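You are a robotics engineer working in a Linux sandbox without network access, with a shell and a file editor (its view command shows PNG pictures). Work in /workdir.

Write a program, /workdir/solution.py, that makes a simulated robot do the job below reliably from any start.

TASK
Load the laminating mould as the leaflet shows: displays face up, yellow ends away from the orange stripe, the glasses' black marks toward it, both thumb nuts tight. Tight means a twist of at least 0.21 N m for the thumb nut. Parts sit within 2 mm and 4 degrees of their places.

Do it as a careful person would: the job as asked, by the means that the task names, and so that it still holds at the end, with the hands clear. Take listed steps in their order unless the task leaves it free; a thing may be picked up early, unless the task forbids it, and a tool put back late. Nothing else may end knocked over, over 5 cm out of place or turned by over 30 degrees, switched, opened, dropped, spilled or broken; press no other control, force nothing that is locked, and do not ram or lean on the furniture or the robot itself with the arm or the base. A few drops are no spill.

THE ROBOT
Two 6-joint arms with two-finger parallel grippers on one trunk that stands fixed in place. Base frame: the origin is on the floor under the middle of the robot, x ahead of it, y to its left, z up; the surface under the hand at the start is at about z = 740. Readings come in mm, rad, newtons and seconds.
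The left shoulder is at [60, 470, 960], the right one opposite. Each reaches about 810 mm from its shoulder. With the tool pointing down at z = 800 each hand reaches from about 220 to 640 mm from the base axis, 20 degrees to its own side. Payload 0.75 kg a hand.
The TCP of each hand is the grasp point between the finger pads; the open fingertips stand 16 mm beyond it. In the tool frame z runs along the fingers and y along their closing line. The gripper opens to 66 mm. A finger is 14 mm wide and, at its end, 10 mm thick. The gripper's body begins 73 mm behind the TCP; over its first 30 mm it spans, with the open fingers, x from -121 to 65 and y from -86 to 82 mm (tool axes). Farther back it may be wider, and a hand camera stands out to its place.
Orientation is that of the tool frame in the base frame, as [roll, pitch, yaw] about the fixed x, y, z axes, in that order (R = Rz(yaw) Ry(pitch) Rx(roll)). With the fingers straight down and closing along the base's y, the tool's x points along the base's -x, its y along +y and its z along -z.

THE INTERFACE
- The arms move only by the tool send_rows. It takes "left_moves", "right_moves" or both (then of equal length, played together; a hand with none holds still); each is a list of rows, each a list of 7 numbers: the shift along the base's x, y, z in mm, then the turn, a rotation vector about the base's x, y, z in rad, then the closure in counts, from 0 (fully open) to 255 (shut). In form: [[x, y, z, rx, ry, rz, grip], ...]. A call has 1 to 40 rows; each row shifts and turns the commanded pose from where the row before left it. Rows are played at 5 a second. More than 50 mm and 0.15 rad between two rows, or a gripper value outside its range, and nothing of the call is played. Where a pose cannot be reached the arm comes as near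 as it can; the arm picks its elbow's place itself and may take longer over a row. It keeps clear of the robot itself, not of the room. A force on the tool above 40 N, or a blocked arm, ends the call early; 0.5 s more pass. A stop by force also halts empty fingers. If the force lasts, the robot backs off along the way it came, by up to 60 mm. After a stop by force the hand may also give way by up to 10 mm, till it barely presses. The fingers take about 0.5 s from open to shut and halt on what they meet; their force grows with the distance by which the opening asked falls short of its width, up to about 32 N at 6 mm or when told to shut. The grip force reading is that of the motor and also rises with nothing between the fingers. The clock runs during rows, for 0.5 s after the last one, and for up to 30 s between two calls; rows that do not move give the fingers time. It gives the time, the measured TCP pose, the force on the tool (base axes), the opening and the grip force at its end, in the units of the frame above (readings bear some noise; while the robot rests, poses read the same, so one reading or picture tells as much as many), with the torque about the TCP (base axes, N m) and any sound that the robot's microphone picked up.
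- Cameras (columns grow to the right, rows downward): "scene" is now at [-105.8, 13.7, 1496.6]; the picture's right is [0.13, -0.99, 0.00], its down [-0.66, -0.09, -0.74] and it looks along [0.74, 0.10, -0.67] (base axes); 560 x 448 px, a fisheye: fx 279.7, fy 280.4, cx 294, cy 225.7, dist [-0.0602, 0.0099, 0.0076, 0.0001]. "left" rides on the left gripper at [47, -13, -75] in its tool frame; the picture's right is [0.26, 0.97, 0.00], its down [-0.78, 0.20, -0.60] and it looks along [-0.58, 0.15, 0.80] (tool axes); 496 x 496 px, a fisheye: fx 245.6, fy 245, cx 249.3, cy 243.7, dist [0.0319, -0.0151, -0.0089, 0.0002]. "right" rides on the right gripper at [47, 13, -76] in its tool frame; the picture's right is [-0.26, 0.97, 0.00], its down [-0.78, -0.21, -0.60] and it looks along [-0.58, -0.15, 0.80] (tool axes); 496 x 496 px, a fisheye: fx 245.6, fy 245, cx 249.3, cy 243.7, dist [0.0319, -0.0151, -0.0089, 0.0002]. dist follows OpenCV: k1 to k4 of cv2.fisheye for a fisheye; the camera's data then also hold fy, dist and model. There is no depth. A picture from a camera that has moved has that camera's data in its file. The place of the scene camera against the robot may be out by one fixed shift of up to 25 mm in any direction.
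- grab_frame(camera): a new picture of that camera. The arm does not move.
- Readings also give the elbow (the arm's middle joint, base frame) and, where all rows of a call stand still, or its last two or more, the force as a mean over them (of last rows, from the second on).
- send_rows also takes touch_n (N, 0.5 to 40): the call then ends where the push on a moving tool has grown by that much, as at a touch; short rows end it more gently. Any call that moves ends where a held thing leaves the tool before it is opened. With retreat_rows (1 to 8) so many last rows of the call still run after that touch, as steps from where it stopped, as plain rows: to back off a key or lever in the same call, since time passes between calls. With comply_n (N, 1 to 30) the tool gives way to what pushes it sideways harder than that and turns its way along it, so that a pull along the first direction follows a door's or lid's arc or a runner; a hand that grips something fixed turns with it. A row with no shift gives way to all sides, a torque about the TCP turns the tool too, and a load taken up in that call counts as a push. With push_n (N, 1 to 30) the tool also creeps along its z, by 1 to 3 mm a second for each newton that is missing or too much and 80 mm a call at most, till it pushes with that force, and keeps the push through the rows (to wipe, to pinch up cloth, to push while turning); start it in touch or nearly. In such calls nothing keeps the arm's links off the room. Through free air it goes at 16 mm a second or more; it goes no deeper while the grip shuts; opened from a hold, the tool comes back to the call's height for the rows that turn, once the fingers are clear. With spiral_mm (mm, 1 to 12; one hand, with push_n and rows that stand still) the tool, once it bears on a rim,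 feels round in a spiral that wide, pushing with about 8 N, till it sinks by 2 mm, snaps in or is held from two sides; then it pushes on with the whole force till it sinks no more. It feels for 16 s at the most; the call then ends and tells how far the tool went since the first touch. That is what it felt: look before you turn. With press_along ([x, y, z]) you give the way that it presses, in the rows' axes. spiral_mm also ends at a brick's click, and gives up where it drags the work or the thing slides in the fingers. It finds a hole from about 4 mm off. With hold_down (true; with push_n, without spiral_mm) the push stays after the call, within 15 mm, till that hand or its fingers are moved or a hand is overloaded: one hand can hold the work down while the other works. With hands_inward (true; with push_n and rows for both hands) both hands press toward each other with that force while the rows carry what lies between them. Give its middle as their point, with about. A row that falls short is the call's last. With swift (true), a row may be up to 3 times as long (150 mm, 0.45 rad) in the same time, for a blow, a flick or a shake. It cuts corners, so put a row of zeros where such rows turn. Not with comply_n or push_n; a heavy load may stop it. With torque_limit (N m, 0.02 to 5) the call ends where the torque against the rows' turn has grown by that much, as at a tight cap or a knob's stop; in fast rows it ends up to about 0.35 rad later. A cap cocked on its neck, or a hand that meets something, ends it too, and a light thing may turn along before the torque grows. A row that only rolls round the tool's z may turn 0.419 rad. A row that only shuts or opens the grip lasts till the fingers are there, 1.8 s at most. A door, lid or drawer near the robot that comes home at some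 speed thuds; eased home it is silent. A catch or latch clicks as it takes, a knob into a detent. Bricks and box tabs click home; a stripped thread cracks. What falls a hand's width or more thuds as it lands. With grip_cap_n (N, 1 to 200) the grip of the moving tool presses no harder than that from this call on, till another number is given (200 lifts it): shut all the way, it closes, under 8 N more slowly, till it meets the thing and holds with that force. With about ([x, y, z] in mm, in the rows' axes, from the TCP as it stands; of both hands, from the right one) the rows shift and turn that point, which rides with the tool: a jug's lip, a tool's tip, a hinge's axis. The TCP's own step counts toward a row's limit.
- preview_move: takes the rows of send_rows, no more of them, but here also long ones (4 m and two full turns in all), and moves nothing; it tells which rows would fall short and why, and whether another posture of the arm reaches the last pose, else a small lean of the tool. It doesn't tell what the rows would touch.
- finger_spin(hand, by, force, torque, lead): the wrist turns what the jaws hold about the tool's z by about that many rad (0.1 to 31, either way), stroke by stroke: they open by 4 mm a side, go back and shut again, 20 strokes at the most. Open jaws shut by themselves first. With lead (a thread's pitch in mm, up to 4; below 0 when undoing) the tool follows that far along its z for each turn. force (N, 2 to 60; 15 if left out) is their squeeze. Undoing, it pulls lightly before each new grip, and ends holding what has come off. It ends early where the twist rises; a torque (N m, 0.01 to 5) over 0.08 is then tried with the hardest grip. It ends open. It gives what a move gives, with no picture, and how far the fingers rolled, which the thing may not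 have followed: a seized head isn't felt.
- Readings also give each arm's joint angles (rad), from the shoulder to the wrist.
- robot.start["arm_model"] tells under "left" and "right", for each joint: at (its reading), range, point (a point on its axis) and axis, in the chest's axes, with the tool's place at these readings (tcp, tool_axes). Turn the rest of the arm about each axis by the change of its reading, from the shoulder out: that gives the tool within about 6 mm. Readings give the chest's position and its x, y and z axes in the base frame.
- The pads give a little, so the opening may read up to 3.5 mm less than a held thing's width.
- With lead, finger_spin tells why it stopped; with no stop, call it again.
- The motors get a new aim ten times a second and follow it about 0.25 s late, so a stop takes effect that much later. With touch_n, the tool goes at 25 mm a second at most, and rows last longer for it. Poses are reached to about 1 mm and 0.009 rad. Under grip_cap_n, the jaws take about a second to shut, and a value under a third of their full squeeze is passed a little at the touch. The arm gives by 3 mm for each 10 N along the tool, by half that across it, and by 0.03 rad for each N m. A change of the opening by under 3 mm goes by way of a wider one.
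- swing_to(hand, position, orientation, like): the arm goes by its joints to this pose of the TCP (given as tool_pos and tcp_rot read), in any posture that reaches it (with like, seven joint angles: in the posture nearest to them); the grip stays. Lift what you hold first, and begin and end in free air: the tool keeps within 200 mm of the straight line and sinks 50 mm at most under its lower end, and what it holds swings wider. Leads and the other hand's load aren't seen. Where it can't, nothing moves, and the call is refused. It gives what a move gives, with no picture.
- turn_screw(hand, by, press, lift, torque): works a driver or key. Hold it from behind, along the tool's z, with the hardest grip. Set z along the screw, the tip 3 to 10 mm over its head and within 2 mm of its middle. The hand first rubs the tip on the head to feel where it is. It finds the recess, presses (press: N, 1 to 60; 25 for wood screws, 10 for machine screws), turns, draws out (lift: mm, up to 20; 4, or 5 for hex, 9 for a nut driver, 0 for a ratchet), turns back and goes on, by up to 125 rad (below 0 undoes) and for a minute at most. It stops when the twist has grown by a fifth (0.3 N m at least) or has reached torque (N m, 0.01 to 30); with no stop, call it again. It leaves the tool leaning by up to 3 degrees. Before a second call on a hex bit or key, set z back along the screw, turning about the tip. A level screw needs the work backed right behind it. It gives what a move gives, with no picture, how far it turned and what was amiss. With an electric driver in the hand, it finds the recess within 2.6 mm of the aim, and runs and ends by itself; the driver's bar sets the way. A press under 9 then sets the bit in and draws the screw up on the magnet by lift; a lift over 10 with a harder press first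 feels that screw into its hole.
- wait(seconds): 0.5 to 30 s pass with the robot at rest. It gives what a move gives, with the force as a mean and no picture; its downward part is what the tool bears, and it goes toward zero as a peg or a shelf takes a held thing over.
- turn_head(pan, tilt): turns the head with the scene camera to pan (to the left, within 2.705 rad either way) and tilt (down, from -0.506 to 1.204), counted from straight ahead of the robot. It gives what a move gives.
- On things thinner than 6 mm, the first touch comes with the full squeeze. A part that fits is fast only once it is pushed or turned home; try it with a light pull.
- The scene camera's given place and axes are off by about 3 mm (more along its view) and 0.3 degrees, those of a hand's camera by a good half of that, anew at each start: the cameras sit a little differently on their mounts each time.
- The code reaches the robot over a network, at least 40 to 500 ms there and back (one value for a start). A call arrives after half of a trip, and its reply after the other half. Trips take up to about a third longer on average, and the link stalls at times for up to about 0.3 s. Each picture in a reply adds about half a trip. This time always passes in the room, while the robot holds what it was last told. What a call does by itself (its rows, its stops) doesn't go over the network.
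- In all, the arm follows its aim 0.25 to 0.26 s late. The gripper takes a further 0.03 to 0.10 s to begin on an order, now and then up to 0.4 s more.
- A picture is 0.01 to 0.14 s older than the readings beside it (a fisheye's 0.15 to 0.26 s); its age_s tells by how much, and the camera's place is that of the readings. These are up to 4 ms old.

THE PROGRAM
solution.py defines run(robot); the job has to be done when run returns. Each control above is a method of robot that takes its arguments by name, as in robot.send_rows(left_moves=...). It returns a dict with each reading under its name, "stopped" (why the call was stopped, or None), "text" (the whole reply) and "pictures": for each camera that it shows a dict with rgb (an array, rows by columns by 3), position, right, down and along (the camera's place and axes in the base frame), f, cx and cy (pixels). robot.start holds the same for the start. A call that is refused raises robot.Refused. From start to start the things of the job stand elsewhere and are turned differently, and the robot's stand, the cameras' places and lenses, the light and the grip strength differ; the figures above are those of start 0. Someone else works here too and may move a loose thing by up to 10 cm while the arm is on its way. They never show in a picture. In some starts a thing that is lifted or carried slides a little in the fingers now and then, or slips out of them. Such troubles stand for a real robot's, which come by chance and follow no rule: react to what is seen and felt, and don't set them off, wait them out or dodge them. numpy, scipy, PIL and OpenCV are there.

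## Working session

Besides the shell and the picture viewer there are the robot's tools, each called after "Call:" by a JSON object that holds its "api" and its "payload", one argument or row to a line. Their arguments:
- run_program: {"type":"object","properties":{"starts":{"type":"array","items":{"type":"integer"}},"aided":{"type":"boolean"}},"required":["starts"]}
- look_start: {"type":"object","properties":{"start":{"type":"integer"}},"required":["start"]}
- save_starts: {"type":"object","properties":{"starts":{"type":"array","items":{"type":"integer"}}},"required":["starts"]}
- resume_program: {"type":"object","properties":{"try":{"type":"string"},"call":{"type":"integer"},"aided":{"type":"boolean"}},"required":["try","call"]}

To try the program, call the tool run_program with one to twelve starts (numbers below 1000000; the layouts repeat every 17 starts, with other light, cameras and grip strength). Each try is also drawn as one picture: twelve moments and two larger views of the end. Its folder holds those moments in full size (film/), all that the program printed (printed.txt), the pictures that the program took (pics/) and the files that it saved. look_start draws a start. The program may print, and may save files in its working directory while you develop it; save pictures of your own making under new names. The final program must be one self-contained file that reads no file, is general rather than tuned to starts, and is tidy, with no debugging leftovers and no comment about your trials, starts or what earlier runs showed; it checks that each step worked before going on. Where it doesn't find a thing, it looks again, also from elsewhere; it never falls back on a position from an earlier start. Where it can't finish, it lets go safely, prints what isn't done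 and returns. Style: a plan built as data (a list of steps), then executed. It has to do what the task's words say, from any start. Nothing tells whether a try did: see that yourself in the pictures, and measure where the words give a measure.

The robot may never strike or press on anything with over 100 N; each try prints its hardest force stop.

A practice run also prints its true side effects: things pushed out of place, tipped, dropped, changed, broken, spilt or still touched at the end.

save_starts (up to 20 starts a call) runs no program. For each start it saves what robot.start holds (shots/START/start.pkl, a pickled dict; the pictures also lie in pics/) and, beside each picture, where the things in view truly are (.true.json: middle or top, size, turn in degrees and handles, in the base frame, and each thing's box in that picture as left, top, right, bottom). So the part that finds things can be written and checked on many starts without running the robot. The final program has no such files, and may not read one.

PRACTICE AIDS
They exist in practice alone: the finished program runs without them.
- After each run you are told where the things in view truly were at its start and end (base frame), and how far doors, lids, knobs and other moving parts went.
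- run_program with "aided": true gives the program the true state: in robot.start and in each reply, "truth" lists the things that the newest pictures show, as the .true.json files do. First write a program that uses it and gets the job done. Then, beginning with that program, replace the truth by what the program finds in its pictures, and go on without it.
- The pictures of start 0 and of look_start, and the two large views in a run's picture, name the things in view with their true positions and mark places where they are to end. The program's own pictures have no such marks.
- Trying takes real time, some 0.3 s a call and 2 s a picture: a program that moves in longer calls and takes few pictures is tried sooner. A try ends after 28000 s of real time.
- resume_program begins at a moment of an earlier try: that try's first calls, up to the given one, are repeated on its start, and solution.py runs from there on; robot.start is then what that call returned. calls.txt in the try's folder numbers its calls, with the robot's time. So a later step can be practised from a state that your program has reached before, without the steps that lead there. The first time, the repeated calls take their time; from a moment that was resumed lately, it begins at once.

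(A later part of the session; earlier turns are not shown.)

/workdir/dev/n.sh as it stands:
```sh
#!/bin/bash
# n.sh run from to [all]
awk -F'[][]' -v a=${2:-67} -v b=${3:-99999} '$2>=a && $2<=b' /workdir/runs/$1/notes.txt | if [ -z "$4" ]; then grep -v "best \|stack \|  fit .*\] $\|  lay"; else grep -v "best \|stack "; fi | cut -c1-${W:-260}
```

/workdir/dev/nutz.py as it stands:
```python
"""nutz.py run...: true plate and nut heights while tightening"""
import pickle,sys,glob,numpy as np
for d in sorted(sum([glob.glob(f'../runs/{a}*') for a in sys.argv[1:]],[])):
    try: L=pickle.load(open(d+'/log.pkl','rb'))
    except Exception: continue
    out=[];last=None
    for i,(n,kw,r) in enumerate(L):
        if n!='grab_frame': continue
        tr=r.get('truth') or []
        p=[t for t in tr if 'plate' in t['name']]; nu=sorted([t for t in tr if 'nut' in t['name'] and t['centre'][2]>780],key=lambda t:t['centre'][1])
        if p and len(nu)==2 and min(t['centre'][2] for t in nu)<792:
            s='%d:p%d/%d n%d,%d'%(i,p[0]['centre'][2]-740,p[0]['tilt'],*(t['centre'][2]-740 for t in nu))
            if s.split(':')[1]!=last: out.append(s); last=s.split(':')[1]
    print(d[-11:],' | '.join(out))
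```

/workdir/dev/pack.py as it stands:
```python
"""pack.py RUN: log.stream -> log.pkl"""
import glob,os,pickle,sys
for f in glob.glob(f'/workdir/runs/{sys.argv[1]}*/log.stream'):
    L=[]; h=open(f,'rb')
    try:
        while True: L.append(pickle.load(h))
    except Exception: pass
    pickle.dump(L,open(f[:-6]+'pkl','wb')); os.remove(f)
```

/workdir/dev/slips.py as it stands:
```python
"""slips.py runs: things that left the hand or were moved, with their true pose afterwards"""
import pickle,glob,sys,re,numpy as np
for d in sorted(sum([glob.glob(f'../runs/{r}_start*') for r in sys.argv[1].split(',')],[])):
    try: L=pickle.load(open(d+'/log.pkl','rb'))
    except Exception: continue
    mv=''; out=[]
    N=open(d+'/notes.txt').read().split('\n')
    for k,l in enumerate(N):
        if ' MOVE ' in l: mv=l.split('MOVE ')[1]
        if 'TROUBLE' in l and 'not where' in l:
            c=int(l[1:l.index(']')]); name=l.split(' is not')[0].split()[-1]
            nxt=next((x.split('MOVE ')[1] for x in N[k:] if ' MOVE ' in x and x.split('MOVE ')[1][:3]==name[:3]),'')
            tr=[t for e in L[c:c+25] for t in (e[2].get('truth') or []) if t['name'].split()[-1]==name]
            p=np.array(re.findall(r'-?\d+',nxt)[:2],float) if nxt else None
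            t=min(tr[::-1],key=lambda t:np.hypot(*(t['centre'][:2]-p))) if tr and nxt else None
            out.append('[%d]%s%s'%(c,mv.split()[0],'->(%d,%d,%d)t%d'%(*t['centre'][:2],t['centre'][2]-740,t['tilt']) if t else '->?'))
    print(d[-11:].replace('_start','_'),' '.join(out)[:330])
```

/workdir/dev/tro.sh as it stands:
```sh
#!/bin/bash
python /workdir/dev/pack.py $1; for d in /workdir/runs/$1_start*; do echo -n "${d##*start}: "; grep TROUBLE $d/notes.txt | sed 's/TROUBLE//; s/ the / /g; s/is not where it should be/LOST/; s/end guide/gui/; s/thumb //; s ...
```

Call:
{"api": "run_program", "payload": {
  "starts": [40,41,43,44,46,47,48,49,50,59],
  "aided": true
}}

```text
start 40: the program ran to its end; ended at 1454 s after 568 calls; force stops 0; side effects: none; picture: runs/023_start40/film.png
truly, at the start (base frame, mm): laminating mould middle [361.0, -8.0, 766.0], turned -90.0 degrees; end guide middle [298.0, -224.0, 751.0], turned -55.0 degrees; end guide middle [396.0, -185.0, 751.0], turned 171.0 degrees; end guide middle [415.0, -302.0, 751.0], turned -118.0 degrees; end guide middle [307.0, -341.0, 751.0], turned -43.0 degrees; silicone pad middle [621.0, 365.0, 750.0], turned 119.0 degrees; silicone pad middle [591.0, 70.0, 753.0], turned 60.0 degrees; bare display middle [663.0, 138.0, 741.0], turned -164.0 degrees; bare display middle [574.0, -8.0, 752.0], turned -139.0 degrees; cover glass middle [555.0, 157.0, 752.0], turned -86.0 degrees; cover glass middle [652.0, -72.0, 743.0], turned 9.0 degrees; press plate middle [409.0, 281.0, 759.0], turned -88.0 degrees; thumb nut middle [541.0, -365.0, 748.0], turned -166.0 degrees; thumb nut middle [524.0, -238.0, 748.0], turned 104.0 degrees; sheet rest middle [563.0, 100.0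, 745.0], turned -90.0 degrees; battery cell middle [345.0, -455.0, 743.0], turned -84.0 degrees
truly, at the end (base frame, mm): laminating mould middle [360.0, -8.0, 766.0], turned -90.0 degrees; end guide middle [297.0, -56.0, 765.0], turned 90.0 degrees; end guide middle [423.0, 40.0, 765.0], turned -89.0 degrees; end guide middle [424.0, -55.0, 765.0], turned -90.0 degrees; end guide middle [296.0, 39.0, 765.0], turned 90.0 degrees; press plate middle [361.0, -9.0, 790.0], turned -90.0 degrees; thumb nut middle [360.0, -112.0, 789.0], turned 66.0 degrees; thumb nut middle [359.0, 96.0, 789.0], turned 110.0 degrees; battery cell middle [345.0, -520.0, 743.0], turned -90.0 degrees; battery cell middle [345.0, -455.0, 743.0], turned -84.0 degrees; earpiece middle [425.0, -520.0, 743.0], turned -96.0 degrees; main board middle [435.0, -455.0, 743.0], turned -90.0 degrees; wide camera middle [505.0, -465.0, 744.0], turned -90.0 degrees; zoom camera middle [505.0, -415.0, 744.0], turned -90.0 degrees; parts rest middle [585.0, -650.0, 745.0], turned -90.0 degrees

start 41: the program ran to its end; ended at 1489 s after 578 calls; force stops 0; side effects: none; picture: runs/023_start41/film.png
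truly, at the start (base frame, mm): laminating mould middle [390.0, 7.0, 766.0], turned -91.0 degrees; end guide middle [293.0, -204.0, 751.0], turned -85.0 degrees; end guide middle [702.0, -166.0, 751.0], turned -172.0 degrees; end guide middle [474.0, -275.0, 751.0], turned 1.0 degrees; end guide middle [368.0, -305.0, 751.0], turned 111.0 degrees; silicone pad middle [568.0, 398.0, 749.0], turned 124.0 degrees; silicone pad middle [592.0, 298.0, 753.0], turned -169.0 degrees; bare display middle [667.0, 109.0, 741.0], turned 179.0 degrees; bare display middle [564.0, 9.0, 754.0], turned -21.0 degrees; cover glass middle [547.0, 283.0, 754.0], turned -134.0 degrees; cover glass middle [544.0, -39.0, 752.0], turned 0.0 degrees; press plate middle [342.0, 270.0, 759.0], turned -84.0 degrees; thumb nut middle [590.0, -235.0, 748.0], turned -46.0 degrees; thumb nut middle [528.0, -223.0, 748.0], turned -90.0 degrees; sheet rest middle [552.0, 127.0, 745.0], turned -90.0 degrees; zoom camera middle [505.0, -365.0, 744.0], turned -90.0 degrees
truly, at the end (base frame, mm): laminating mould middle [390.0, 6.0, 766.0], turned -90.0 degrees; end guide middle [326.0, -41.0, 765.0], turned 90.0 degrees; end guide middle [453.0, 53.0, 765.0], turned -90.0 degrees; end guide middle [453.0, -42.0, 765.0], turned -91.0 degrees; end guide middle [327.0, 54.0, 765.0], turned 89.0 degrees; press plate middle [391.0, 6.0, 790.0], turned 90.0 degrees; thumb nut middle [390.0, 110.0, 789.0], turned -13.0 degrees; thumb nut middle [389.0, -98.0, 789.0], turned 125.0 degrees; battery cell middle [345.0, -470.0, 743.0], turned -90.0 degrees; earpiece middle [425.0, -470.0, 743.0], turned -96.0 degrees; battery cell middle [345.0, -405.0, 743.0], turned -84.0 degrees; main board middle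 [435.0, -405.0, 743.0], turned -90.0 degrees; wide camera middle [505.0, -415.0, 744.0], turned -90.0 degrees; parts rest middle [585.0, -600.0, 745.0], turned -90.0 degrees; zoom camera middle [505.0, -365.0, 744.0], turned -90.0 degrees

start 43: the program ran to its end; ended at 1619 s after 584 calls; force stops 0; side effects: none; picture: runs/023_start43/film.png
truly, at the start (base frame, mm): laminating mould middle [330.0, 25.0, 766.0], turned -90.0 degrees; end guide middle [356.0, -130.0, 751.0], turned -167.0 degrees; end guide middle [614.0, -266.0, 751.0], turned -65.0 degrees; end guide middle [332.0, -204.0, 751.0], turned -34.0 degrees; end guide middle [488.0, -180.0, 751.0], turned -103.0 degrees; silicone pad middle [587.0, 439.0, 744.0], turned -142.0 degrees; silicone pad middle [588.0, 271.0, 751.0], turned -126.0 degrees; bare display middle [499.0, -49.0, 754.0], turned 75.0 degrees; bare display middle [571.0, -7.0, 752.0], turned -124.0 degrees; cover glass middle [521.0, -61.0, 752.0], turned -122.0 degrees; cover glass middle [519.0, 30.0, 754.0], turned 99.0 degrees; press plate middle [331.0, 316.0, 759.0], turned -81.0 degrees; thumb nut middle [627.0, -115.0, 748.0], turned 129.0 degrees; thumb nut middle [398.0, -309.0, 748.0], turned 85.0 degrees; zoom camera middle [455.0, -365.0, 744.0], turned -90.0 degrees; main board middle [385.0, -405.0, 743.0], turned -90.0 degrees
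truly, at the end (base frame, mm): laminating mould middle [329.0, 22.0, 766.0], turned -90.0 degrees; end guide middle [266.0, 70.0, 765.0], turned 90.0 degrees; end guide middle [393.0, 71.0, 765.0], turned -90.0 degrees; end guide middle [266.0, -26.0, 765.0], turned 90.0 degrees; end guide middle [393.0, -26.0, 765.0], turned -90.0 degrees; press plate middle [329.0, 23.0, 791.0], turned 90.0 degrees; thumb nut middle [329.0, 126.0, 791.0], turned -49.0 degrees; thumb nut middle [330.0, -82.0, 789.0], turned -140.0 degrees; battery cell middle [295.0, -470.0, 743.0], turned -90.0 degrees; earpiece middle [375.0, -470.0, 743.0], turned -96.0 degrees; battery cell middle [295.0, -405.0, 743.0], turned -84.0 degrees; front camera middle [455.0, -470.0, 743.0], turned -90.0 degrees; main board middle [385.0, -405.0, 743.0], turned -90.0 degrees; wide camera middle [455.0, -415.0, 744.0], turned -90.0 degrees; parts rest middle [535.0, -600.0, 745.0], turned -90.0 degrees; zoom camera middle [455.0, -365.0, 744.0], turned -90.0 degrees

start 44: the program ran to its end; ended at 1468 s after 526 calls; force stops 0; side effects: none; picture: runs/023_start44/film.png
truly, at the start (base frame, mm): laminating mould middle [357.0, 35.0, 766.0], turned -87.0 degrees; end guide middle [317.0, -313.0, 751.0], turned 102.0 degrees; end guide middle [350.0, -174.0, 751.0], turned 96.0 degrees; end guide middle [519.0, -138.0, 751.0], turned -179.0 degrees; end guide middle [516.0, -297.0, 751.0], turned 121.0 degrees; silicone pad middle [545.0, 394.0, 753.0], turned -95.0 degrees; silicone pad middle [612.0, 291.0, 750.0], turned 76.0 degrees; bare display middle [591.0, 6.0, 749.0], turned -33.0 degrees; bare display middle [593.0, 163.0, 751.0], turned 119.0 degrees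; cover glass middle [637.0, 261.0, 741.0], turned -174.0 degrees; cover glass middle [597.0, 137.0, 749.0], turned -106.0 degrees; press plate middle [357.0, 307.0, 759.0], turned 90.0 degrees; thumb nut middle [614.0, -208.0, 748.0], turned 105.0 degrees; thumb nut middle [446.0, -250.0, 748.0], turned 120.0 degrees; sheet rest middle [534.0, 169.0, 745.0], turned -93.0 degrees; battery cell middle [345.0, -405.0, 743.0], turned -84.0 degrees
truly, at the end (base frame, mm): laminating mould middle [356.0, 35.0, 766.0], turned -87.0 degrees; end guide middle [295.0, -17.0, 765.0], turned 93.0 degrees; end guide middle [290.0, 79.0, 765.0], turned 93.0 degrees; end guide middle [416.0, 87.0, 765.0], turned -87.0 degrees; end guide middle [422.0, -10.0, 765.0], turned -87.0 degrees; press plate middle [357.0, 35.0, 790.0], turned 93.0 degrees; thumb nut middle [350.0, 138.0, 789.0], turned -155.0 degrees; thumb nut middle [362.0, -69.0, 789.0], turned 173.0 degrees; battery cell middle [345.0, -470.0, 743.0], turned -90.0 degrees; earpiece middle [425.0, -470.0, 743.0], turned -96.0 degrees; battery cell middle [345.0, -405.0, 743.0], turned -84.0 degrees; main board middle [435.0, -405.0, 743.0], turned -90.0 degrees; front camera middle [505.0, -470.0, 743.0], turned -90.0 degrees; wide camera middle [505.0, -415.0, 744.0], turned -90.0 degrees; parts rest middle [585.0, -600.0, 745.0], turned -90.0 degrees; zoom camera middle [505.0, -365.0, 744.0], turned -90.0 degrees

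start 46: the program ran to its end; ended at 2375 s after 972 calls; force stops 0; side effects: none; picture: runs/023_start46/film.png
truly, at the start (base frame, mm): laminating mould middle [365.0, 31.0, 766.0], turned -91.0 degrees; end guide middle [314.0, -183.0, 751.0], turned -179.0 degrees; end guide middle [408.0, -301.0, 751.0], turned -50.0 degrees; end guide middle [410.0, -184.0, 751.0], turned 82.0 degrees; end guide middle [541.0, -284.0, 751.0], turned 127.0 degrees; silicone pad middle [554.0, 403.0, 750.0], turned 79.0 degrees; silicone pad middle [631.0, 293.0, 751.0], turned 80.0 degrees; bare display middle [516.0, 220.0, 750.0], turned 70.0 degrees; bare display middle [625.0, 67.0, 752.0], turned 49.0 degrees; cover glass middle [585.0, 60.0, 754.0], turned -7.0 degrees; cover glass middle [657.0, -89.0, 743.0], turned -176.0 degrees; press plate middle [335.0, 326.0, 759.0], turned -104.0 degrees; thumb nut middle [672.0, -256.0, 748.0], turned -114.0 degrees; thumb nut middle [493.0, -206.0, 748.0], turned -158.0 degrees; sheet rest middle [575.0, 149.0, 745.0], turned -89.0 degrees; battery cell middle [345.0, -405.0, 743.0], turned -84.0 degrees
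truly, at the end (base frame, mm): laminating mould middle [365.0, 31.0, 766.0], turned -91.0 degrees; end guide middle [301.0, -16.0, 765.0], turned 89.0 degrees; end guide middle [303.0, 80.0, 765.0], turned 89.0 degrees; end guide middle [429.0, -18.0, 765.0], turned -90.0 degrees; bare display middle [365.0, -17.0, 769.0], turned -91.0 degrees; bare display middle [366.0, 79.0, 769.0], turned -91.0 degrees; cover glass middle [366.0, 79.0, 771.0], turned -91.0 degrees; cover glass middle [365.0, -17.0, 771.0], turned -91.0 degrees; press plate middle [391.0, 124.0, 807.0], turned 144.0 degrees; thumb nut middle [672.0, -256.0, 748.0], turned -114.0 degrees; thumb nut middle [493.0, -206.0, 748.0], turned -158.0 degrees; battery cell middle [345.0, -470.0, 743.0], turned -90.0 degrees; earpiece middle [425.0, -470.0, 743.0], turned -96.0 degrees; battery cell middle [345.0, -405.0, 743.0], turned -84.0 degrees; main board middle [435.0, -405.0, 743.0], turned -90.0 degrees; wide camera middle [505.0, -415.0, 744.0], turned -90.0 degrees
Stopped: a press plate is not to be found. Not done: set the press plate over the studs; set a thumb nut on each stud; tighten both thumb nuts

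start 47: the program ran to its end; ended at 1713 s after 609 calls; force stops 0; side effects: none; picture: runs/023_start47/film.png
truly, at the start (base frame, mm): laminating mould middle [327.0, 70.0, 766.0], turned -88.0 degrees; end guide middle [303.0, -110.0, 751.0], turned -84.0 degrees; end guide middle [315.0, -231.0, 751.0], turned 177.0 degrees; end guide middle [571.0, -116.0, 751.0], turned 141.0 degrees; end guide middle [515.0, -217.0, 751.0], turned -56.0 degrees; silicone pad middle [569.0, 427.0, 753.0], turned 87.0 degrees; silicone pad middle [517.0, 338.0, 753.0], turned -92.0 degrees; bare display middle [549.0, 4.0, 750.0], turned -97.0 degrees; bare display middle [507.0, 121.0, 752.0], turned -64.0 degrees; cover glass middle [501.0, 229.0, 752.0], turned 45.0 degrees; cover glass middle [503.0, 18.0, 754.0], turned 97.0 degrees; press plate middle [295.0, 372.0, 759.0], turned -83.0 degrees; thumb nut middle [616.0, 161.0, 748.0], turned 149.0 degrees; thumb nut middle [483.0, -130.0, 748.0], turned 144.0 degrees; sheet rest middle [508.0, 204.0, 745.0], turned -94.0 degrees; battery cell middle [295.0, -355.0, 743.0], turned -84.0 degrees
truly, at the end (base frame, mm): laminating mould middle [326.0, 70.0, 766.0], turned -87.0 degrees; end guide middle [387.0, 121.0, 765.0], turned -88.0 degrees; end guide middle [264.0, 20.0, 765.0], turned 92.0 degrees; end guide middle [391.0, 26.0, 765.0], turned -87.0 degrees; end guide middle [260.0, 116.0, 765.0], turned 93.0 degrees; press plate middle [327.0, 71.0, 790.0], turned -87.0 degrees; thumb nut middle [321.0, 174.0, 789.0], turned 166.0 degrees; thumb nut middle [330.0, -34.0, 789.0], turned -149.0 degrees; battery cell middle [295.0, -420.0, 743.0], turned -90.0 degrees; earpiece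 middle [375.0, -420.0, 743.0], turned -96.0 degrees; battery cell middle [295.0, -355.0, 743.0], turned -84.0 degrees; front camera middle [455.0, -420.0, 743.0], turned -90.0 degrees; main board middle [385.0, -355.0, 743.0], turned -90.0 degrees; parts rest middle [535.0, -550.0, 745.0], turned -90.0 degrees; wide camera middle [455.0, -365.0, 744.0], turned -90.0 degrees; zoom camera middle [455.0, -315.0, 744.0], turned -90.0 degrees

start 48: the program ran to its end; ended at 1981 s after 717 calls; force stops 0; side effects: none; picture: runs/023_start48/film.png
truly, at the start (base frame, mm): laminating mould middle [369.0, -74.0, 766.0], turned -90.0 degrees; end guide middle [310.0, -410.0, 751.0], turned -123.0 degrees; end guide middle [432.0, -388.0, 751.0], turned -61.0 degrees; end guide middle [463.0, -290.0, 751.0], turned 28.0 degrees; end guide middle [580.0, -288.0, 751.0], turned -8.0 degrees; silicone pad middle [535.0, 256.0, 753.0], turned -85.0 degrees; silicone pad middle [626.0, 196.0, 749.0], turned 153.0 degrees; bare display middle [632.0, 63.0, 749.0], turned -100.0 degrees; bare display middle [573.0, -78.0, 753.0], turned 29.0 degrees; cover glass middle [636.0, -402.0, 741.0], turned -155.0 degrees; cover glass middle [570.0, -142.0, 752.0], turned 30.0 degrees; press plate middle [353.0, 202.0, 759.0], turned -89.0 degrees; thumb nut middle [717.0, -263.0, 748.0], turned -143.0 degrees; thumb nut middle [367.0, -287.0, 748.0], turned -49.0 degrees; sheet rest middle [561.0, 32.0, 745.0], turned -83.0 degrees; zoom camera middle [505.0, -465.0, 744.0], turned -90.0 degrees
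truly, at the end (base frame, mm): laminating mould middle [367.0, -74.0, 766.0], turned -90.0 degrees; end guide middle [304.0, -122.0, 765.0], turned 90.0 degrees; end guide middle [304.0, -26.0, 765.0], turned 90.0 degrees; end guide middle [431.0, -26.0, 765.0], turned -90.0 degrees; press plate middle [368.0, -75.0, 790.0], turned -90.0 degrees; thumb nut middle [367.0, 30.0, 789.0], turned 132.0 degrees; thumb nut middle [367.0, -178.0, 789.0], turned -30.0 degrees; battery cell middle [345.0, -570.0, 743.0], turned -90.0 degrees; battery cell middle [345.0, -505.0, 743.0], turned -84.0 degrees; main board middle [435.0, -505.0, 743.0], turned -90.0 degrees; zoom camera middle [505.0, -465.0, 744.0], turned -90.0 degrees; copper shield lid middle [585.0, -642.0, 753.0], turned -90.0 degrees; parts rest middle [585.0, -700.0, 745.0], turned -90.0 degrees

start 49: the program ran to its end; ended at 1457 s after 548 calls; force stops 0; side effects: none; picture: runs/023_start49/film.png
truly, at the start (base frame, mm): laminating mould middle [371.0, 37.0, 766.0], turned -95.0 degrees; end guide middle [446.0, -258.0, 751.0], turned -152.0 degrees; end guide middle [325.0, -144.0, 751.0], turned 22.0 degrees; end guide middle [532.0, -280.0, 751.0], turned 84.0 degrees; end guide middle [507.0, -148.0, 751.0], turned -102.0 degrees; silicone pad middle [544.0, 401.0, 753.0], turned 104.0 degrees; silicone pad middle [555.0, 320.0, 755.0], turned 88.0 degrees; bare display middle [605.0, -27.0, 753.0], turned 52.0 degrees; bare display middle [657.0, 162.0, 747.0], turned 2.0 degrees; cover glass middle [639.0, 314.0, 750.0], turned -10.0 degrees; cover glass middle [583.0, 4.0, 752.0], turned -25.0 degrees; press plate middle [382.0, 336.0, 759.0], turned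 -94.0 degrees; thumb nut middle [421.0, -159.0, 748.0], turned -125.0 degrees; thumb nut middle [652.0, -144.0, 748.0], turned -175.0 degrees; sheet rest middle [585.0, 176.0, 745.0], turned -90.0 degrees; battery cell middle [345.0, -405.0, 743.0], turned -84.0 degrees
truly, at the end (base frame, mm): laminating mould middle [371.0, 37.0, 766.0], turned -94.0 degrees; end guide middle [311.0, 90.0, 765.0], turned 86.0 degrees; end guide middle [304.0, -6.0, 765.0], turned 85.0 degrees; end guide middle [431.0, -15.0, 765.0], turned -94.0 degrees; end guide middle [438.0, 80.0, 765.0], turned -94.0 degrees; press plate middle [372.0, 38.0, 790.0], turned -94.0 degrees; thumb nut middle [363.0, -67.0, 789.0], turned -82.0 degrees; thumb nut middle [378.0, 141.0, 789.0], turned -121.0 degrees; battery cell middle [345.0, -470.0, 743.0], turned -90.0 degrees; earpiece middle [425.0, -470.0, 743.0], turned -96.0 degrees; battery cell middle [345.0, -405.0, 743.0], turned -84.0 degrees; main board middle [435.0, -405.0, 743.0], turned -90.0 degrees; wide camera middle [505.0, -415.0, 744.0], turned -90.0 degrees; parts rest middle [585.0, -600.0, 745.0], turned -90.0 degrees; zoom camera middle [505.0, -365.0, 744.0], turned -90.0 degrees

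start 50: the program ran to its end; ended at 1897 s after 631 calls; force stops 0; side effects: none; picture: runs/023_start50/film.png
truly, at the start (base frame, mm): laminating mould middle [380.0, 25.0, 766.0], turned -90.0 degrees; end guide middle [301.0, -177.0, 751.0], turned 169.0 degrees; end guide middle [443.0, -147.0, 751.0], turned 22.0 degrees; end guide middle [589.0, -216.0, 751.0], turned 75.0 degrees; end guide middle [507.0, -272.0, 751.0], turned 117.0 degrees; silicone pad middle [609.0, 433.0, 745.0], turned 90.0 degrees; silicone pad middle [547.0, 73.0, 755.0], turned -21.0 degrees; bare display middle [627.0, -35.0, 752.0], turned -174.0 degrees; bare display middle [636.0, 187.0, 750.0], turned 118.0 degrees; cover glass middle [562.0, 147.0, 753.0], turned -178.0 degrees; cover glass middle [632.0, 111.0, 752.0], turned -106.0 degrees; press plate middle [385.0, 325.0, 759.0], turned 108.0 degrees; thumb nut middle [651.0, -225.0, 748.0], turned -133.0 degrees; thumb nut middle [440.0, -209.0, 748.0], turned -83.0 degrees; battery cell middle [345.0, -405.0, 743.0], turned -84.0 degrees; main board middle [435.0, -405.0, 743.0], turned -90.0 degrees
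truly, at the end (base frame, mm): laminating mould middle [380.0, 25.0, 766.0], turned -90.0 degrees; end guide middle [301.0, -177.0, 751.0], turned 169.0 degrees; end guide middle [443.0, -147.0, 751.0], turned 22.0 degrees; end guide middle [589.0, -216.0, 751.0], turned 75.0 degrees; end guide middle [507.0, -272.0, 751.0], turned 117.0 degrees; silicone pad middle [609.0, 433.0, 745.0], turned 90.0 degrees; silicone pad middle [547.0, 73.0, 755.0], turned -21.0 degrees; bare display middle [627.0, -35.0, 752.0], turned -174.0 degrees; bare display middle [636.0, 187.0, 750.0], turned 118.0 degrees; cover glass middle [562.0, 147.0, 753.0], turned -178.0 degrees; cover glass middle [632.0, 111.0, 752.0], turned -106.0 degrees; press plate middle [385.0, 325.0, 759.0], turned 108.0 degrees; thumb nut middle [651.0, -225.0, 748.0], turned -133.0 degrees; thumb nut middle [440.0, -209.0, 748.0], turned -83.0 degrees; battery cell middle [345.0, -470.0, 743.0], turned -90.0 degrees; earpiece middle [425.0, -470.0, 743.0], turned -96.0 degrees
Stopped: a end guide is not to be found. Not done: set the end guides on their pins, arms inward; lay a pad in each bay; lay the displays on the pads, yellow ends away from the stripe; lay the glasses on the displays, black marks toward the stripe; set the press plate over the studs; set a thumb nut on each stud; tighten both thumb nuts

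start 59: the program ran to its end; ended at 1529 s after 578 calls; force stops 0; side effects: none; picture: runs/023_start59/film.png
truly, at the start (base frame, mm): laminating mould middle [364.0, -91.0, 766.0], turned -87.0 degrees; end guide middle [636.0, -284.0, 751.0], turned 168.0 degrees; end guide middle [409.0, -378.0, 751.0], turned -141.0 degrees; end guide middle [444.0, -287.0, 751.0], turned -87.0 degrees; end guide middle [738.0, -338.0, 751.0], turned 15.0 degrees; silicone pad middle [617.0, 315.0, 749.0], turned -95.0 degrees; silicone pad middle [590.0, 220.0, 752.0], turned 101.0 degrees; bare display middle [668.0, 122.0, 741.0], turned 12.0 degrees; bare display middle [609.0, -127.0, 749.0], turned 117.0 degrees; cover glass middle [520.0, 172.0, 752.0], turned 121.0 degrees; cover glass middle [543.0, 57.0, 752.0], turned 93.0 degrees; press plate middle [356.0, 222.0, 759.0], turned 84.0 degrees; thumb nut middle [517.0, -276.0, 748.0], turned 90.0 degrees; thumb nut middle [379.0, -282.0, 748.0], turned 67.0 degrees; zoom camera middle [505.0, -465.0, 744.0], turned -90.0 degrees; battery cell middle [345.0, -505.0, 743.0], turned -84.0 degrees
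truly, at the end (base frame, mm): laminating mould middle [362.0, -92.0, 766.0], turned -87.0 degrees; end guide middle [424.0, -41.0, 765.0], turned -87.0 degrees; end guide middle [301.0, -143.0, 765.0], turned 92.0 degrees; end guide middle [428.0, -137.0, 765.0], turned -87.0 degrees; end guide middle [297.0, -47.0, 765.0], turned 92.0 degrees; press plate middle [363.0, -92.0, 790.0], turned -88.0 degrees; thumb nut middle [358.0, 12.0, 790.0], turned -144.0 degrees; thumb nut middle [367.0, -195.0, 789.0], turned -96.0 degrees; battery cell middle [345.0, -570.0, 743.0], turned -90.0 degrees; battery cell middle [345.0, -505.0, 743.0], turned -84.0 degrees; earpiece middle [425.0, -570.0, 743.0], turned -96.0 degrees; main board middle [435.0, -505.0, 743.0], turned -90.0 degrees; copper shield lid middle [585.0, -642.0, 753.0], turned -90.0 degrees; parts rest middle [585.0, -700.0, 745.0], turned -90.0 degrees
```

```bash
cd /workdir/dev && export OMP_NUM_THREADS=1 OPENBLAS_NUM_THREADS=1 && sort -k2 -n /tmp/mem.txt | tail -1 | cut -c1-150; ./tro.sh 023; python slips.py 023; python nutz.py 023_start43 023_start59 | cut -c1-400; cd ../runs; for d in 023_start*; do echo -n "${d: -2}: "; grep 'rolled' $d/notes.txt | grep stopped | awk '{printf "%.1f ", $3+$4}'; grep 'home?' $d/notes.txt | awk '{printf "%s ", $NF}'; grep END $d/notes.txt; done
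```

```text
40: [243] display LOST;[408] nut LOST;

41: 3x[389] nut is not seen in hand;[396] nut LOST;

43: [172] pad unseated;[180] pad LOST;[223] display LOST;[331] miss glass;[374] hand does not get to plate;

44: [186] pad unseated;

46: [76] gui LOST;[271] miss display;[300] display LOST;2x[397] plate LOST;9x[481] a plate is not to be found;

47: 3x[204] display unseated;[336] miss glass;[357] glass LOST;

48: [239] display unseated;[290] display LOST;[319] miss display;[444] mould LOST;[496] plate did not go in;

49: [245] display LOST;

50: 11x[121] a gui is not to be found;

59: 
023_40 [243]dis(665,294,15.5)LH->(371,-51,34)t4 [408]nut(312,8,64.4)LH->(344,58,49)t0
023_41 [396]nut(340,-28,53.2)RH->(366,48,49)t0
023_43 [180]pad(324,74,27.6)L*->(588,271,11)t8 [223]dis(493,-45,12.2)R*->(495,-159,20)t2
023_44 
023_46 [76]gui(315,-188,29.7)RH->(318,-129,11)t0 [300]dis(551,363,28.3)LH->(538,340,10)t7 [397]pla(335,324,33.7)LH->(346,306,19)t0 [420]pla(341,306,16.4)LH->?
023_47 [357]gla(486,88,10.3)L*->(490,94,9)t9
023_48 [290]dis(507,-23,8.1)R*->(504,-20,12)t10 [444]pla(394,-75,50.3)RH->?
023_49 [245]dis(591,181,10.9)L*->(593,181,12)t0
023_50 
023_59 
023_start43 427:p50/0 n57,50 | 430:p50/0 n57,49 | 508:p50/0 n57,51 | 516:p50/0 n56,51 | 524:p50/0 n54,51 | 532:p50/0 n53,51 | 540:p50/0 n52,51 | 548:p50/0 n51,51 | 557:p50/0 n50,51 | 569:p51/0 n49,51
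023_start59 487:p50/0 n57,51 | 495:p50/0 n56,51 | 504:p50/0 n55,51 | 512:p50/0 n53,51 | 520:p50/0 n52,51 | 528:p50/0 n51,51 | 537:p50/0 n50,51 | 548:p51/1 n49,51 | 576:p50/0 n49,50
40: 39.6 45.5 40.73] 41.49] [568] END cpu 137.69 rss 390
41: 40.8 46.2 40.26] 41.23] [578] END cpu 144.96 rss 386
43: 39.4 35.8 40.44] 42.05] [584] END cpu 159.32 rss 385
44: 40.1 45.3 ] 41.31] [526] END cpu 120.12 rss 391
46: [972] END cpu 216.96 rss 457
47: 39.5 45.2 40.71] 40.94] [609] END cpu 155.40 rss 383
48: 40.6 45.7 40.58] 40.56] [717] END cpu 171.17 rss 484
49: 39.4 45.6 40.65] ] [548] END cpu 118.19 rss 391
50: [631] END cpu 454.06 rss 442
59: 41.8 40.7 41.06] 41.37] [578] END cpu 116.51 rss 469
```

```bash
cd /workdir/dev && W=170 ./n.sh 023_start50 0 135 | head -30; cat ../src/62_guess.py ../src/37_find.py | grep -v '^$'
```

```text
[19]   fit mould share 0.49 sup 858 cost 3.08 [ 9.65 -3.83  0.23 -2.52 -0.05 -1.63] BAD
[30]   fit mould share 0.38 sup 904 cost 5.64 [-1.09  1.42  1.53  0.41  0.33  0.18] BAD
[46]   fit mould share 0.60 sup 40 cost 0.83 [-0.18  0.47 -0.86  0.03  0.01  0.03] BAD
[63]   fit mould share 0.66 sup 46 cost 2.12 [-1.09  2.59  1.56  0.13 -0.05  0.01] BAD
[69]   fit mould share 0.50 sup 41 cost 2.18 [-0.4   2.01  1.38  0.07 -0.05 -0.  ] BAD
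[69]   fit glass share 0.30 sup 75 cost 0.73 [ 0.06 -0.66  1.28  0.26 -0.14  0.03] BAD
[69]   fit thumb nut share 0.39 sup 42 cost 5.49 [ 0.62 -1.39  0.72 -0.03 -0.11 -0.09] BAD
[73] on top [0.31 0.25 0.17 0.31 0.29 0.23 0.21 0.26 0.24 0.17 0.28 0.22 0.27] [441.25   8.36 763.97]
[84] on top [0.43 0.42 0.33 0.27 0.29 0.43 0.3  0.4  0.29 0.42 0.39 0.42 0.25 0.32 0.22 0.21 0.17 0.22 0.35 0.32] [521.   137.62 766.31]
[88]   fit mould share 0.49 sup 562 cost 1.66 [-0.09  0.59  1.24  0.07 -0.09  0.01] BAD
[90]   fit mould share 0.49 sup 289 cost 7.24 [ 4.81 -0.    2.09 -0.02  0.05  0.1 ] BAD
[98]   fit mould share 0.48 sup 262 cost 4.85 [ 2.95  2.15  3.71 -0.    0.24  0.08] BAD
[115]   fit mould share 0.46 sup 317 cost 4.35 [-1.05  2.84  1.51 -0.04  0.   -0.08] BAD
[117]   fit mould share 0.47 sup 50 cost 5.15 [-0.59  3.01  0.16  0.08 -0.04 -0.04] BAD
[121] on top [0.45 0.38 0.45 0.27 0.36 0.38 0.37 0.27 0.38 0.34 0.31 0.34 0.37 0.27 0.31 0.39 0.19 0.37 0.37 0.21] [ 444.65 -136.14  740.09]
[121] TROUBLE a end guide is not to be found
[125] on top [0.3  0.26 0.27 0.27 0.22 0.25 0.19 0.27 0.27 0.3  0.24 0.22 0.2 ] [421.79  24.91 754.  ]
[134] on top [0.47 0.5  0.34 0.33 0.35 0.42 0.34 0.51 0.25 0.42 0.3  0.2  0.34 0.22 0.36 0.19 0.34 0.32 0.18 0.14] [515.42 153.21 773.85]
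# ---------------------------------------------------------------- telling from several pictures what lies where
def lying(level, mm, degrees):
    """Covariance of a thing that lies at an uncertain place, level on the table or else on other things."""
    z, tilt = (0.2, 0.02) if level else (6, 5)
    return spread([mm, mm, z], [tilt, tilt, degrees])
def askew(kind, A, B):
    """How far (mm) the outline of a thing moves between two poses, whichever way round it lies."""
    d = between(A, B)
    period = kind.turned[1] - kind.turned[0] if kind is not BOARD else 2 * np.pi
    turn = (yaw_of(B) - yaw_of(A) + period / 2) % period - period / 2
    return norm(d[:2]) + abs(turn) * min(kind.shape.radius, 70)
def rivals(kind):
    """The kinds whose edges may be taken for those of this one."""
    return SHEETS if kind in SHEETS else (kind,)
def best_views(views, points):
    worth = np.array([view.worth(points).mean() for view in views])
    return [views[i] for i in np.argsort(-worth)[:4] if worth[i] > 0.3 * worth.max()]
class Guess:
    """A place where a thing may lie, and how well the pictures bear that out."""
    def __init__(self, kind, T, views, on_top=False):
        self.kind, self.T, self.score, self.on_top = kind, T, 0.0, on_top
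        self.level = kind not in SHEETS and T[2, 3] < TABLE + 1
        self.views = best_views(views, apply(T, kind.shape.points[::len(kind.shape.points) // 40]))
    def weigh(self, bench):
        results = [self.tried(bench, self.T)]
        if self.kind.mark and 0.35 < results[0][0] < 0.7:
            results.append(self.tried(bench, self.T @ HALF_TURN))
        self.score, self.T = max(results, key=lambda result: result[0])
    def tried(self, bench, place):
        kind, cov = self.kind, lying(self.level, 5, 5)
        found, expected, ends = 0.0, 0.0, np.zeros(2)
        for view in self.views:
            T = inv(view.camera()[0]) @ place
            noise = sight_noise(T, kind.shape) + spread(0.7, 0.2)
            blockers = [] if self.on_top else bench.blockers(view, T, kind.shape, through=bench.all(*rivals(kind)))
            f = fit(view, kind.shape, T, cov + noise, blockers)
            if f is None:
                continue
            found, expected = found + f.support, expected + f.length
            if f.share > 0.4 and f.support > 40:
                place = place @ nudge(cov @ np.linalg.solve(cov + noise, between(T, f.T)))
                cov = cov - cov @ np.linalg.solve(np.eye(6) + f.info @ (cov + noise), f.info) @ cov
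                ends += marks(view, kind, f.T, blockers) if kind.mark else 0
            elif found < 0.3 * expected > 60:
                break
        return found / (expected + 90) * (0.5 if ends.max() < 0 else 1), place @ HALF_TURN if ends.argmax() else place
    def adopt(self, bench):
        """Adds the thing to those that are known."""
        thing = bench.add(self.kind, flat(*self.T[:2, 3], TABLE, yaw_of(self.T)) if self.level else self.T, lying(self.level, 3, 2))
        if self.on_top:
            for other in overlapping(bench, thing):
                other.under.append(thing)
        else:
            thing.under = overlapping(bench, thing)
        for view in self.views:
            bench.sight(view, thing, 0.4)
        return thing
def guesses(bench, views, kind, low, high):
    """The likeliest places for things of a kind, weighed."""
    places, found, known = [], [], [thing for thing in bench.things if thing.kind is not REST]
    for score, T in sorted((c for view in views for c in candidates(view, kind, low, high, known)), key=lambda c: -c[0]):
        same = next((place for place in places if askew(kind, place[1], T) < 10), None)
        if same:
            same[0] += 0.3 * max(score - 0.33, 0)
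        else:
            places.append([score, T])
    for _, T in sorted(places, key=lambda place: -place[0]):
        if len(found) < 2 * kind.count + 4 + 10 * bool(bench.all(*rivals(kind))) and all(askew(kind, guess.T, T) > (22 if guess.score > 0.5 else 10) for guess in found):
            found.append(Guess(kind, T, views))
            found[-1].weigh(bench)
    return found
def within(sheet, points, margin):
    """Which points lie over or under a sheet, grown by the margin."""
    return (np.abs(apply(inv(sheet.T), points)[:, :2]) < SHEET.max(0) + margin).all(1)
def overlapping(bench, sheet):
    """The other loose sheets that lie on a sheet or under it."""
    others = [other for other in bench.all(*SHEETS) if sheet.kind in SHEETS and other is not sheet and other.carrier is None]
    return [other for other in others if within(other, apply(sheet.T, sheet.shape.points), -0.5).any()]
def crossing(bench, views, sheet, other):
    """How plainly the edges of a sheet show where they cross another; below 0 if they do not."""
    inside = within(other, apply(sheet.T, sheet.shape.points), -2)
    verdict = 0.0
    for view in best_views(views, apply(sheet.T, sheet.shape.points[inside])) if inside.any() else ():
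        T = inv(view.camera()[0]) @ sheet.T
        found = refine(view, sheet.shape, T, T, spread(1.0, 0.3), bench.blockers(view, T, sheet.shape, sheet, [other, *sheet.under]))
        thirds = [b for b in bench.blockers(view, T, sheet.shape, sheet, sheet.under) if norm(b[1] - inv(view.camera()[0]) @ other.T).max() > 1e-6]
        e = Edges(view, sheet.shape, found.T if found else T, thirds)
        if inside[e.index].any():
            contrast = e.find(view, 1.5)[1]
            verdict += ((contrast ** 2 / (contrast ** 2 + 14.0 ** 2) - 0.4) * e.weight)[inside[e.index]].sum()
    return verdict
def stack(bench, views, sheet):
    """Tells for each sheet that overlaps this one which of the two lies on top."""
    for other in overlapping(bench, sheet):
        points = apply(sheet.T, sheet.shape.points)
        higher = apply(inv(other.T), points[within(other, points, 0)])[:, 2].mean() - (sheet.kind.height + other.kind.height) / 2
        a, b = crossing(bench, views, sheet, other), crossing(bench, views, other, sheet)
        note('stack', sheet.kind.name, sheet.T[:2, 3].round(), other.kind.name, other.T[:2, 3].round(), a, b, higher)
        upper, lower = (sheet, other) if a - b + 4 * higher > 0 else (other, sheet)
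        upper.under = [thing for thing in upper.under if thing is not lower]
        lower.under = [thing for thing in lower.under if thing is not upper] + [upper]
def discover(bench, views, kinds, low=LOW, high=HIGH):
    """Adds the things of these kinds that the pictures show and that are not yet known, the clearest first."""
    def wanted(kind):
        return len(bench.all(kind)) < kind.count
    open_guesses = [guess for kind in kinds if wanted(kind) for guess in guesses(bench, views, kind, low, high)]
    added = []
    while open_guesses:
        best = max(open_guesses, key=lambda guess: guess.score)
        note('best', best.kind.name, best.score, best.T[:3, 3], np.array([g.score for g in open_guesses if g.kind is best.kind]))
        if best.score < (0.57 if best.kind in SHEETS else 0.52 if added else 0.48):
            break
        added.append(best.adopt(bench))
        stack(bench, views, added[-1])
        open_guesses = [guess for guess in open_guesses if guess is not best and wanted(guess.kind)]
        for guess in open_guesses:
            if norm(guess.T[:2, 3] - best.T[:2, 3]) < guess.kind.shape.radius + best.kind.shape.radius:
                guess.weigh(bench)
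    return added + discover(bench, views, kinds, low, high) if added else []
def discover_on_top(bench, views, kind, low, high):
    """Adds a missing thing that lies on top of whatever is there, be it the mould. Tells whether the pictures show one."""
    ground, under, found = bench.ground(), skin(kind.shape), []
    offered = [c for floor in TABLE + np.array([0, 18, 36]) for view in views for c in candidates(view, kind, low, high, floor=floor)]
    def new(T, others):
        return all(askew(kind, other.T, T) > 10 or abs(other.T[2, 3] - T[2, 3]) > 20 for other in others)
    for _, T in sorted(offered, key=lambda c: -c[0]):
        rise = (ground.height(apply(T, under)) - under[:, 2]).max() - T[2, 3]
        if len(found) < 20 and abs(rise) < 11 and new(T, bench.all(kind) + found):
            found.append(Guess(kind, ground.resting(T, 25) if kind in SHEETS else shift(z=rise) @ T, views, on_top=True))
            found[-1].weigh(bench)
    best = max((guess for guess in found if new(guess.T, bench.all(kind))), key=lambda guess: guess.score, default=None)
    note('on top', np.array([g.score for g in found]), best and best.T[:3, 3])
    return bool(best and best.score > (0.62 if kind in SHEETS else 0.56) and best.adopt(bench))
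# ---------------------------------------------------------------- finding shapes anywhere on the table
@functools.cache
def stencil(kind):
    """Samples of the edges that a thing shows from above: places, inward directions and cues."""
    shape = kind.shape
    i = shape.visible(np.array([0, 0, 1e4]))
    i = i[(np.abs(shape.points[i, 2] - kind.level) < 4.5) & (np.abs(shape.along[i, 2]) < 0.1)]
    i = i if kind.big else i[shape.cue[i] != ANY]
    run = np.cumsum(shape.length[i])
    i = i[np.searchsorted(run, (np.arange(90) + 0.5) * run[-1] / 90)]
    return shape.points[i, :2], np.arctan2(-shape.outward[i, 1], -shape.outward[i, 0]), shape.cue[i]
def candidates(view, kind, low, high, known=(), floor=TABLE):
    """The poses between two corners at which a thing may lie in the picture, each with a score.
    Big things are sought in the head's pictures, small ones in those of the hands."""
    points, inward, cues = stencil(kind)
    floor, cell = floor + 8 * (kind in SHEETS), 3.5 if kind.big else 1.5 if kind.shape.radius < 50 else 2.0
    cells = lattice(np.arange(low[0], high[0] + 19, 20), np.arange(low[1], high[1] + 19, 20), (floor,))
    cells = cells[view.worth(cells) > (0 if kind.big else 0.35)]
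    if len(cells) < 2 or kind.big != (view.T[2, 3] > TABLE + 550):
        return []
    low, high = cells.min(0)[:2] - 10, cells.max(0)[:2] + 10
    rim = int(norm(points).max() / cell) + 2
    plan = view.from_above(low - rim * cell, high + rim * cell, floor + kind.level, cell)
    window = low - rim * cell, plan.clear.shape, floor + kind.level, cell
    plan.clear[view.shadows(known, *window)] = 0
    under = view.shadows([thing for thing in known if thing.kind in SHEETS and kind in SHEETS], *window) * np.uint8(70)
    maps = {cue: np.maximum(plan.edge_maps(cue, 0, under.shape[::-1]), under) for cue in set(cues)}
    height, width = np.array(plan.clear.shape) - 2 * rim
    best, yaws = np.zeros((height, width), np.uint16), np.zeros((height, width))
    for yaw in np.arange(*kind.turned, min(2.4 / rim, 0.17)):
        total = np.zeros_like(best)
        cells = np.rint(points @ turns(2, yaw)[:2, :2].T / cell).astype(int) + rim
        for (x, y), k, cue in zip(cells, np.rint((inward + yaw) * 8 / np.pi).astype(int) % 16, cues):
            total += maps[cue][k, y:y + height, x:x + width]
        yaws[total > best] = yaw
        np.maximum(best, total, out=best)
    rows, columns = np.nonzero((best == cv2.dilate(best, np.ones((7, 7), np.uint8))) & (best > 0.15 * 255 * len(points)))
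    found = [(best[r, c] / 255 / len(points), flat(*(low + cell * np.array([c, r])), floor, yaws[r, c])) for r, c in zip(rows, columns)]
    return sorted(found, key=lambda f: -f[0])[:kind.count + 3 + 10 * under.any()]
def marks(view, kind, T, blockers=()):
    """For the end where the pose T has the thing's mark and for the other: from 1 if the mark shows there to -1 if not; 0 if hidden."""
    on, beside, mix = kind.mark
    verdicts = np.zeros(2)
    for i, end in enumerate((T, T @ HALF_TURN)):
        a, b = apply(end, on), apply(end, beside)
        keep = unhidden(view, a, blockers) & unhidden(view, b, blockers)
        if keep.sum() >= 3:
            near = np.array([view.project(apply(end, on[keep] + [0, y, 0])) for y in (-1.2, 0, 1.2)])
            contrast = np.median((view.sample(near) @ mix).max(0) - view.sample(view.project(b[keep])) @ mix)
            verdicts[i] = np.clip(2 * contrast - 1, -1, 1)
    return verdicts
```

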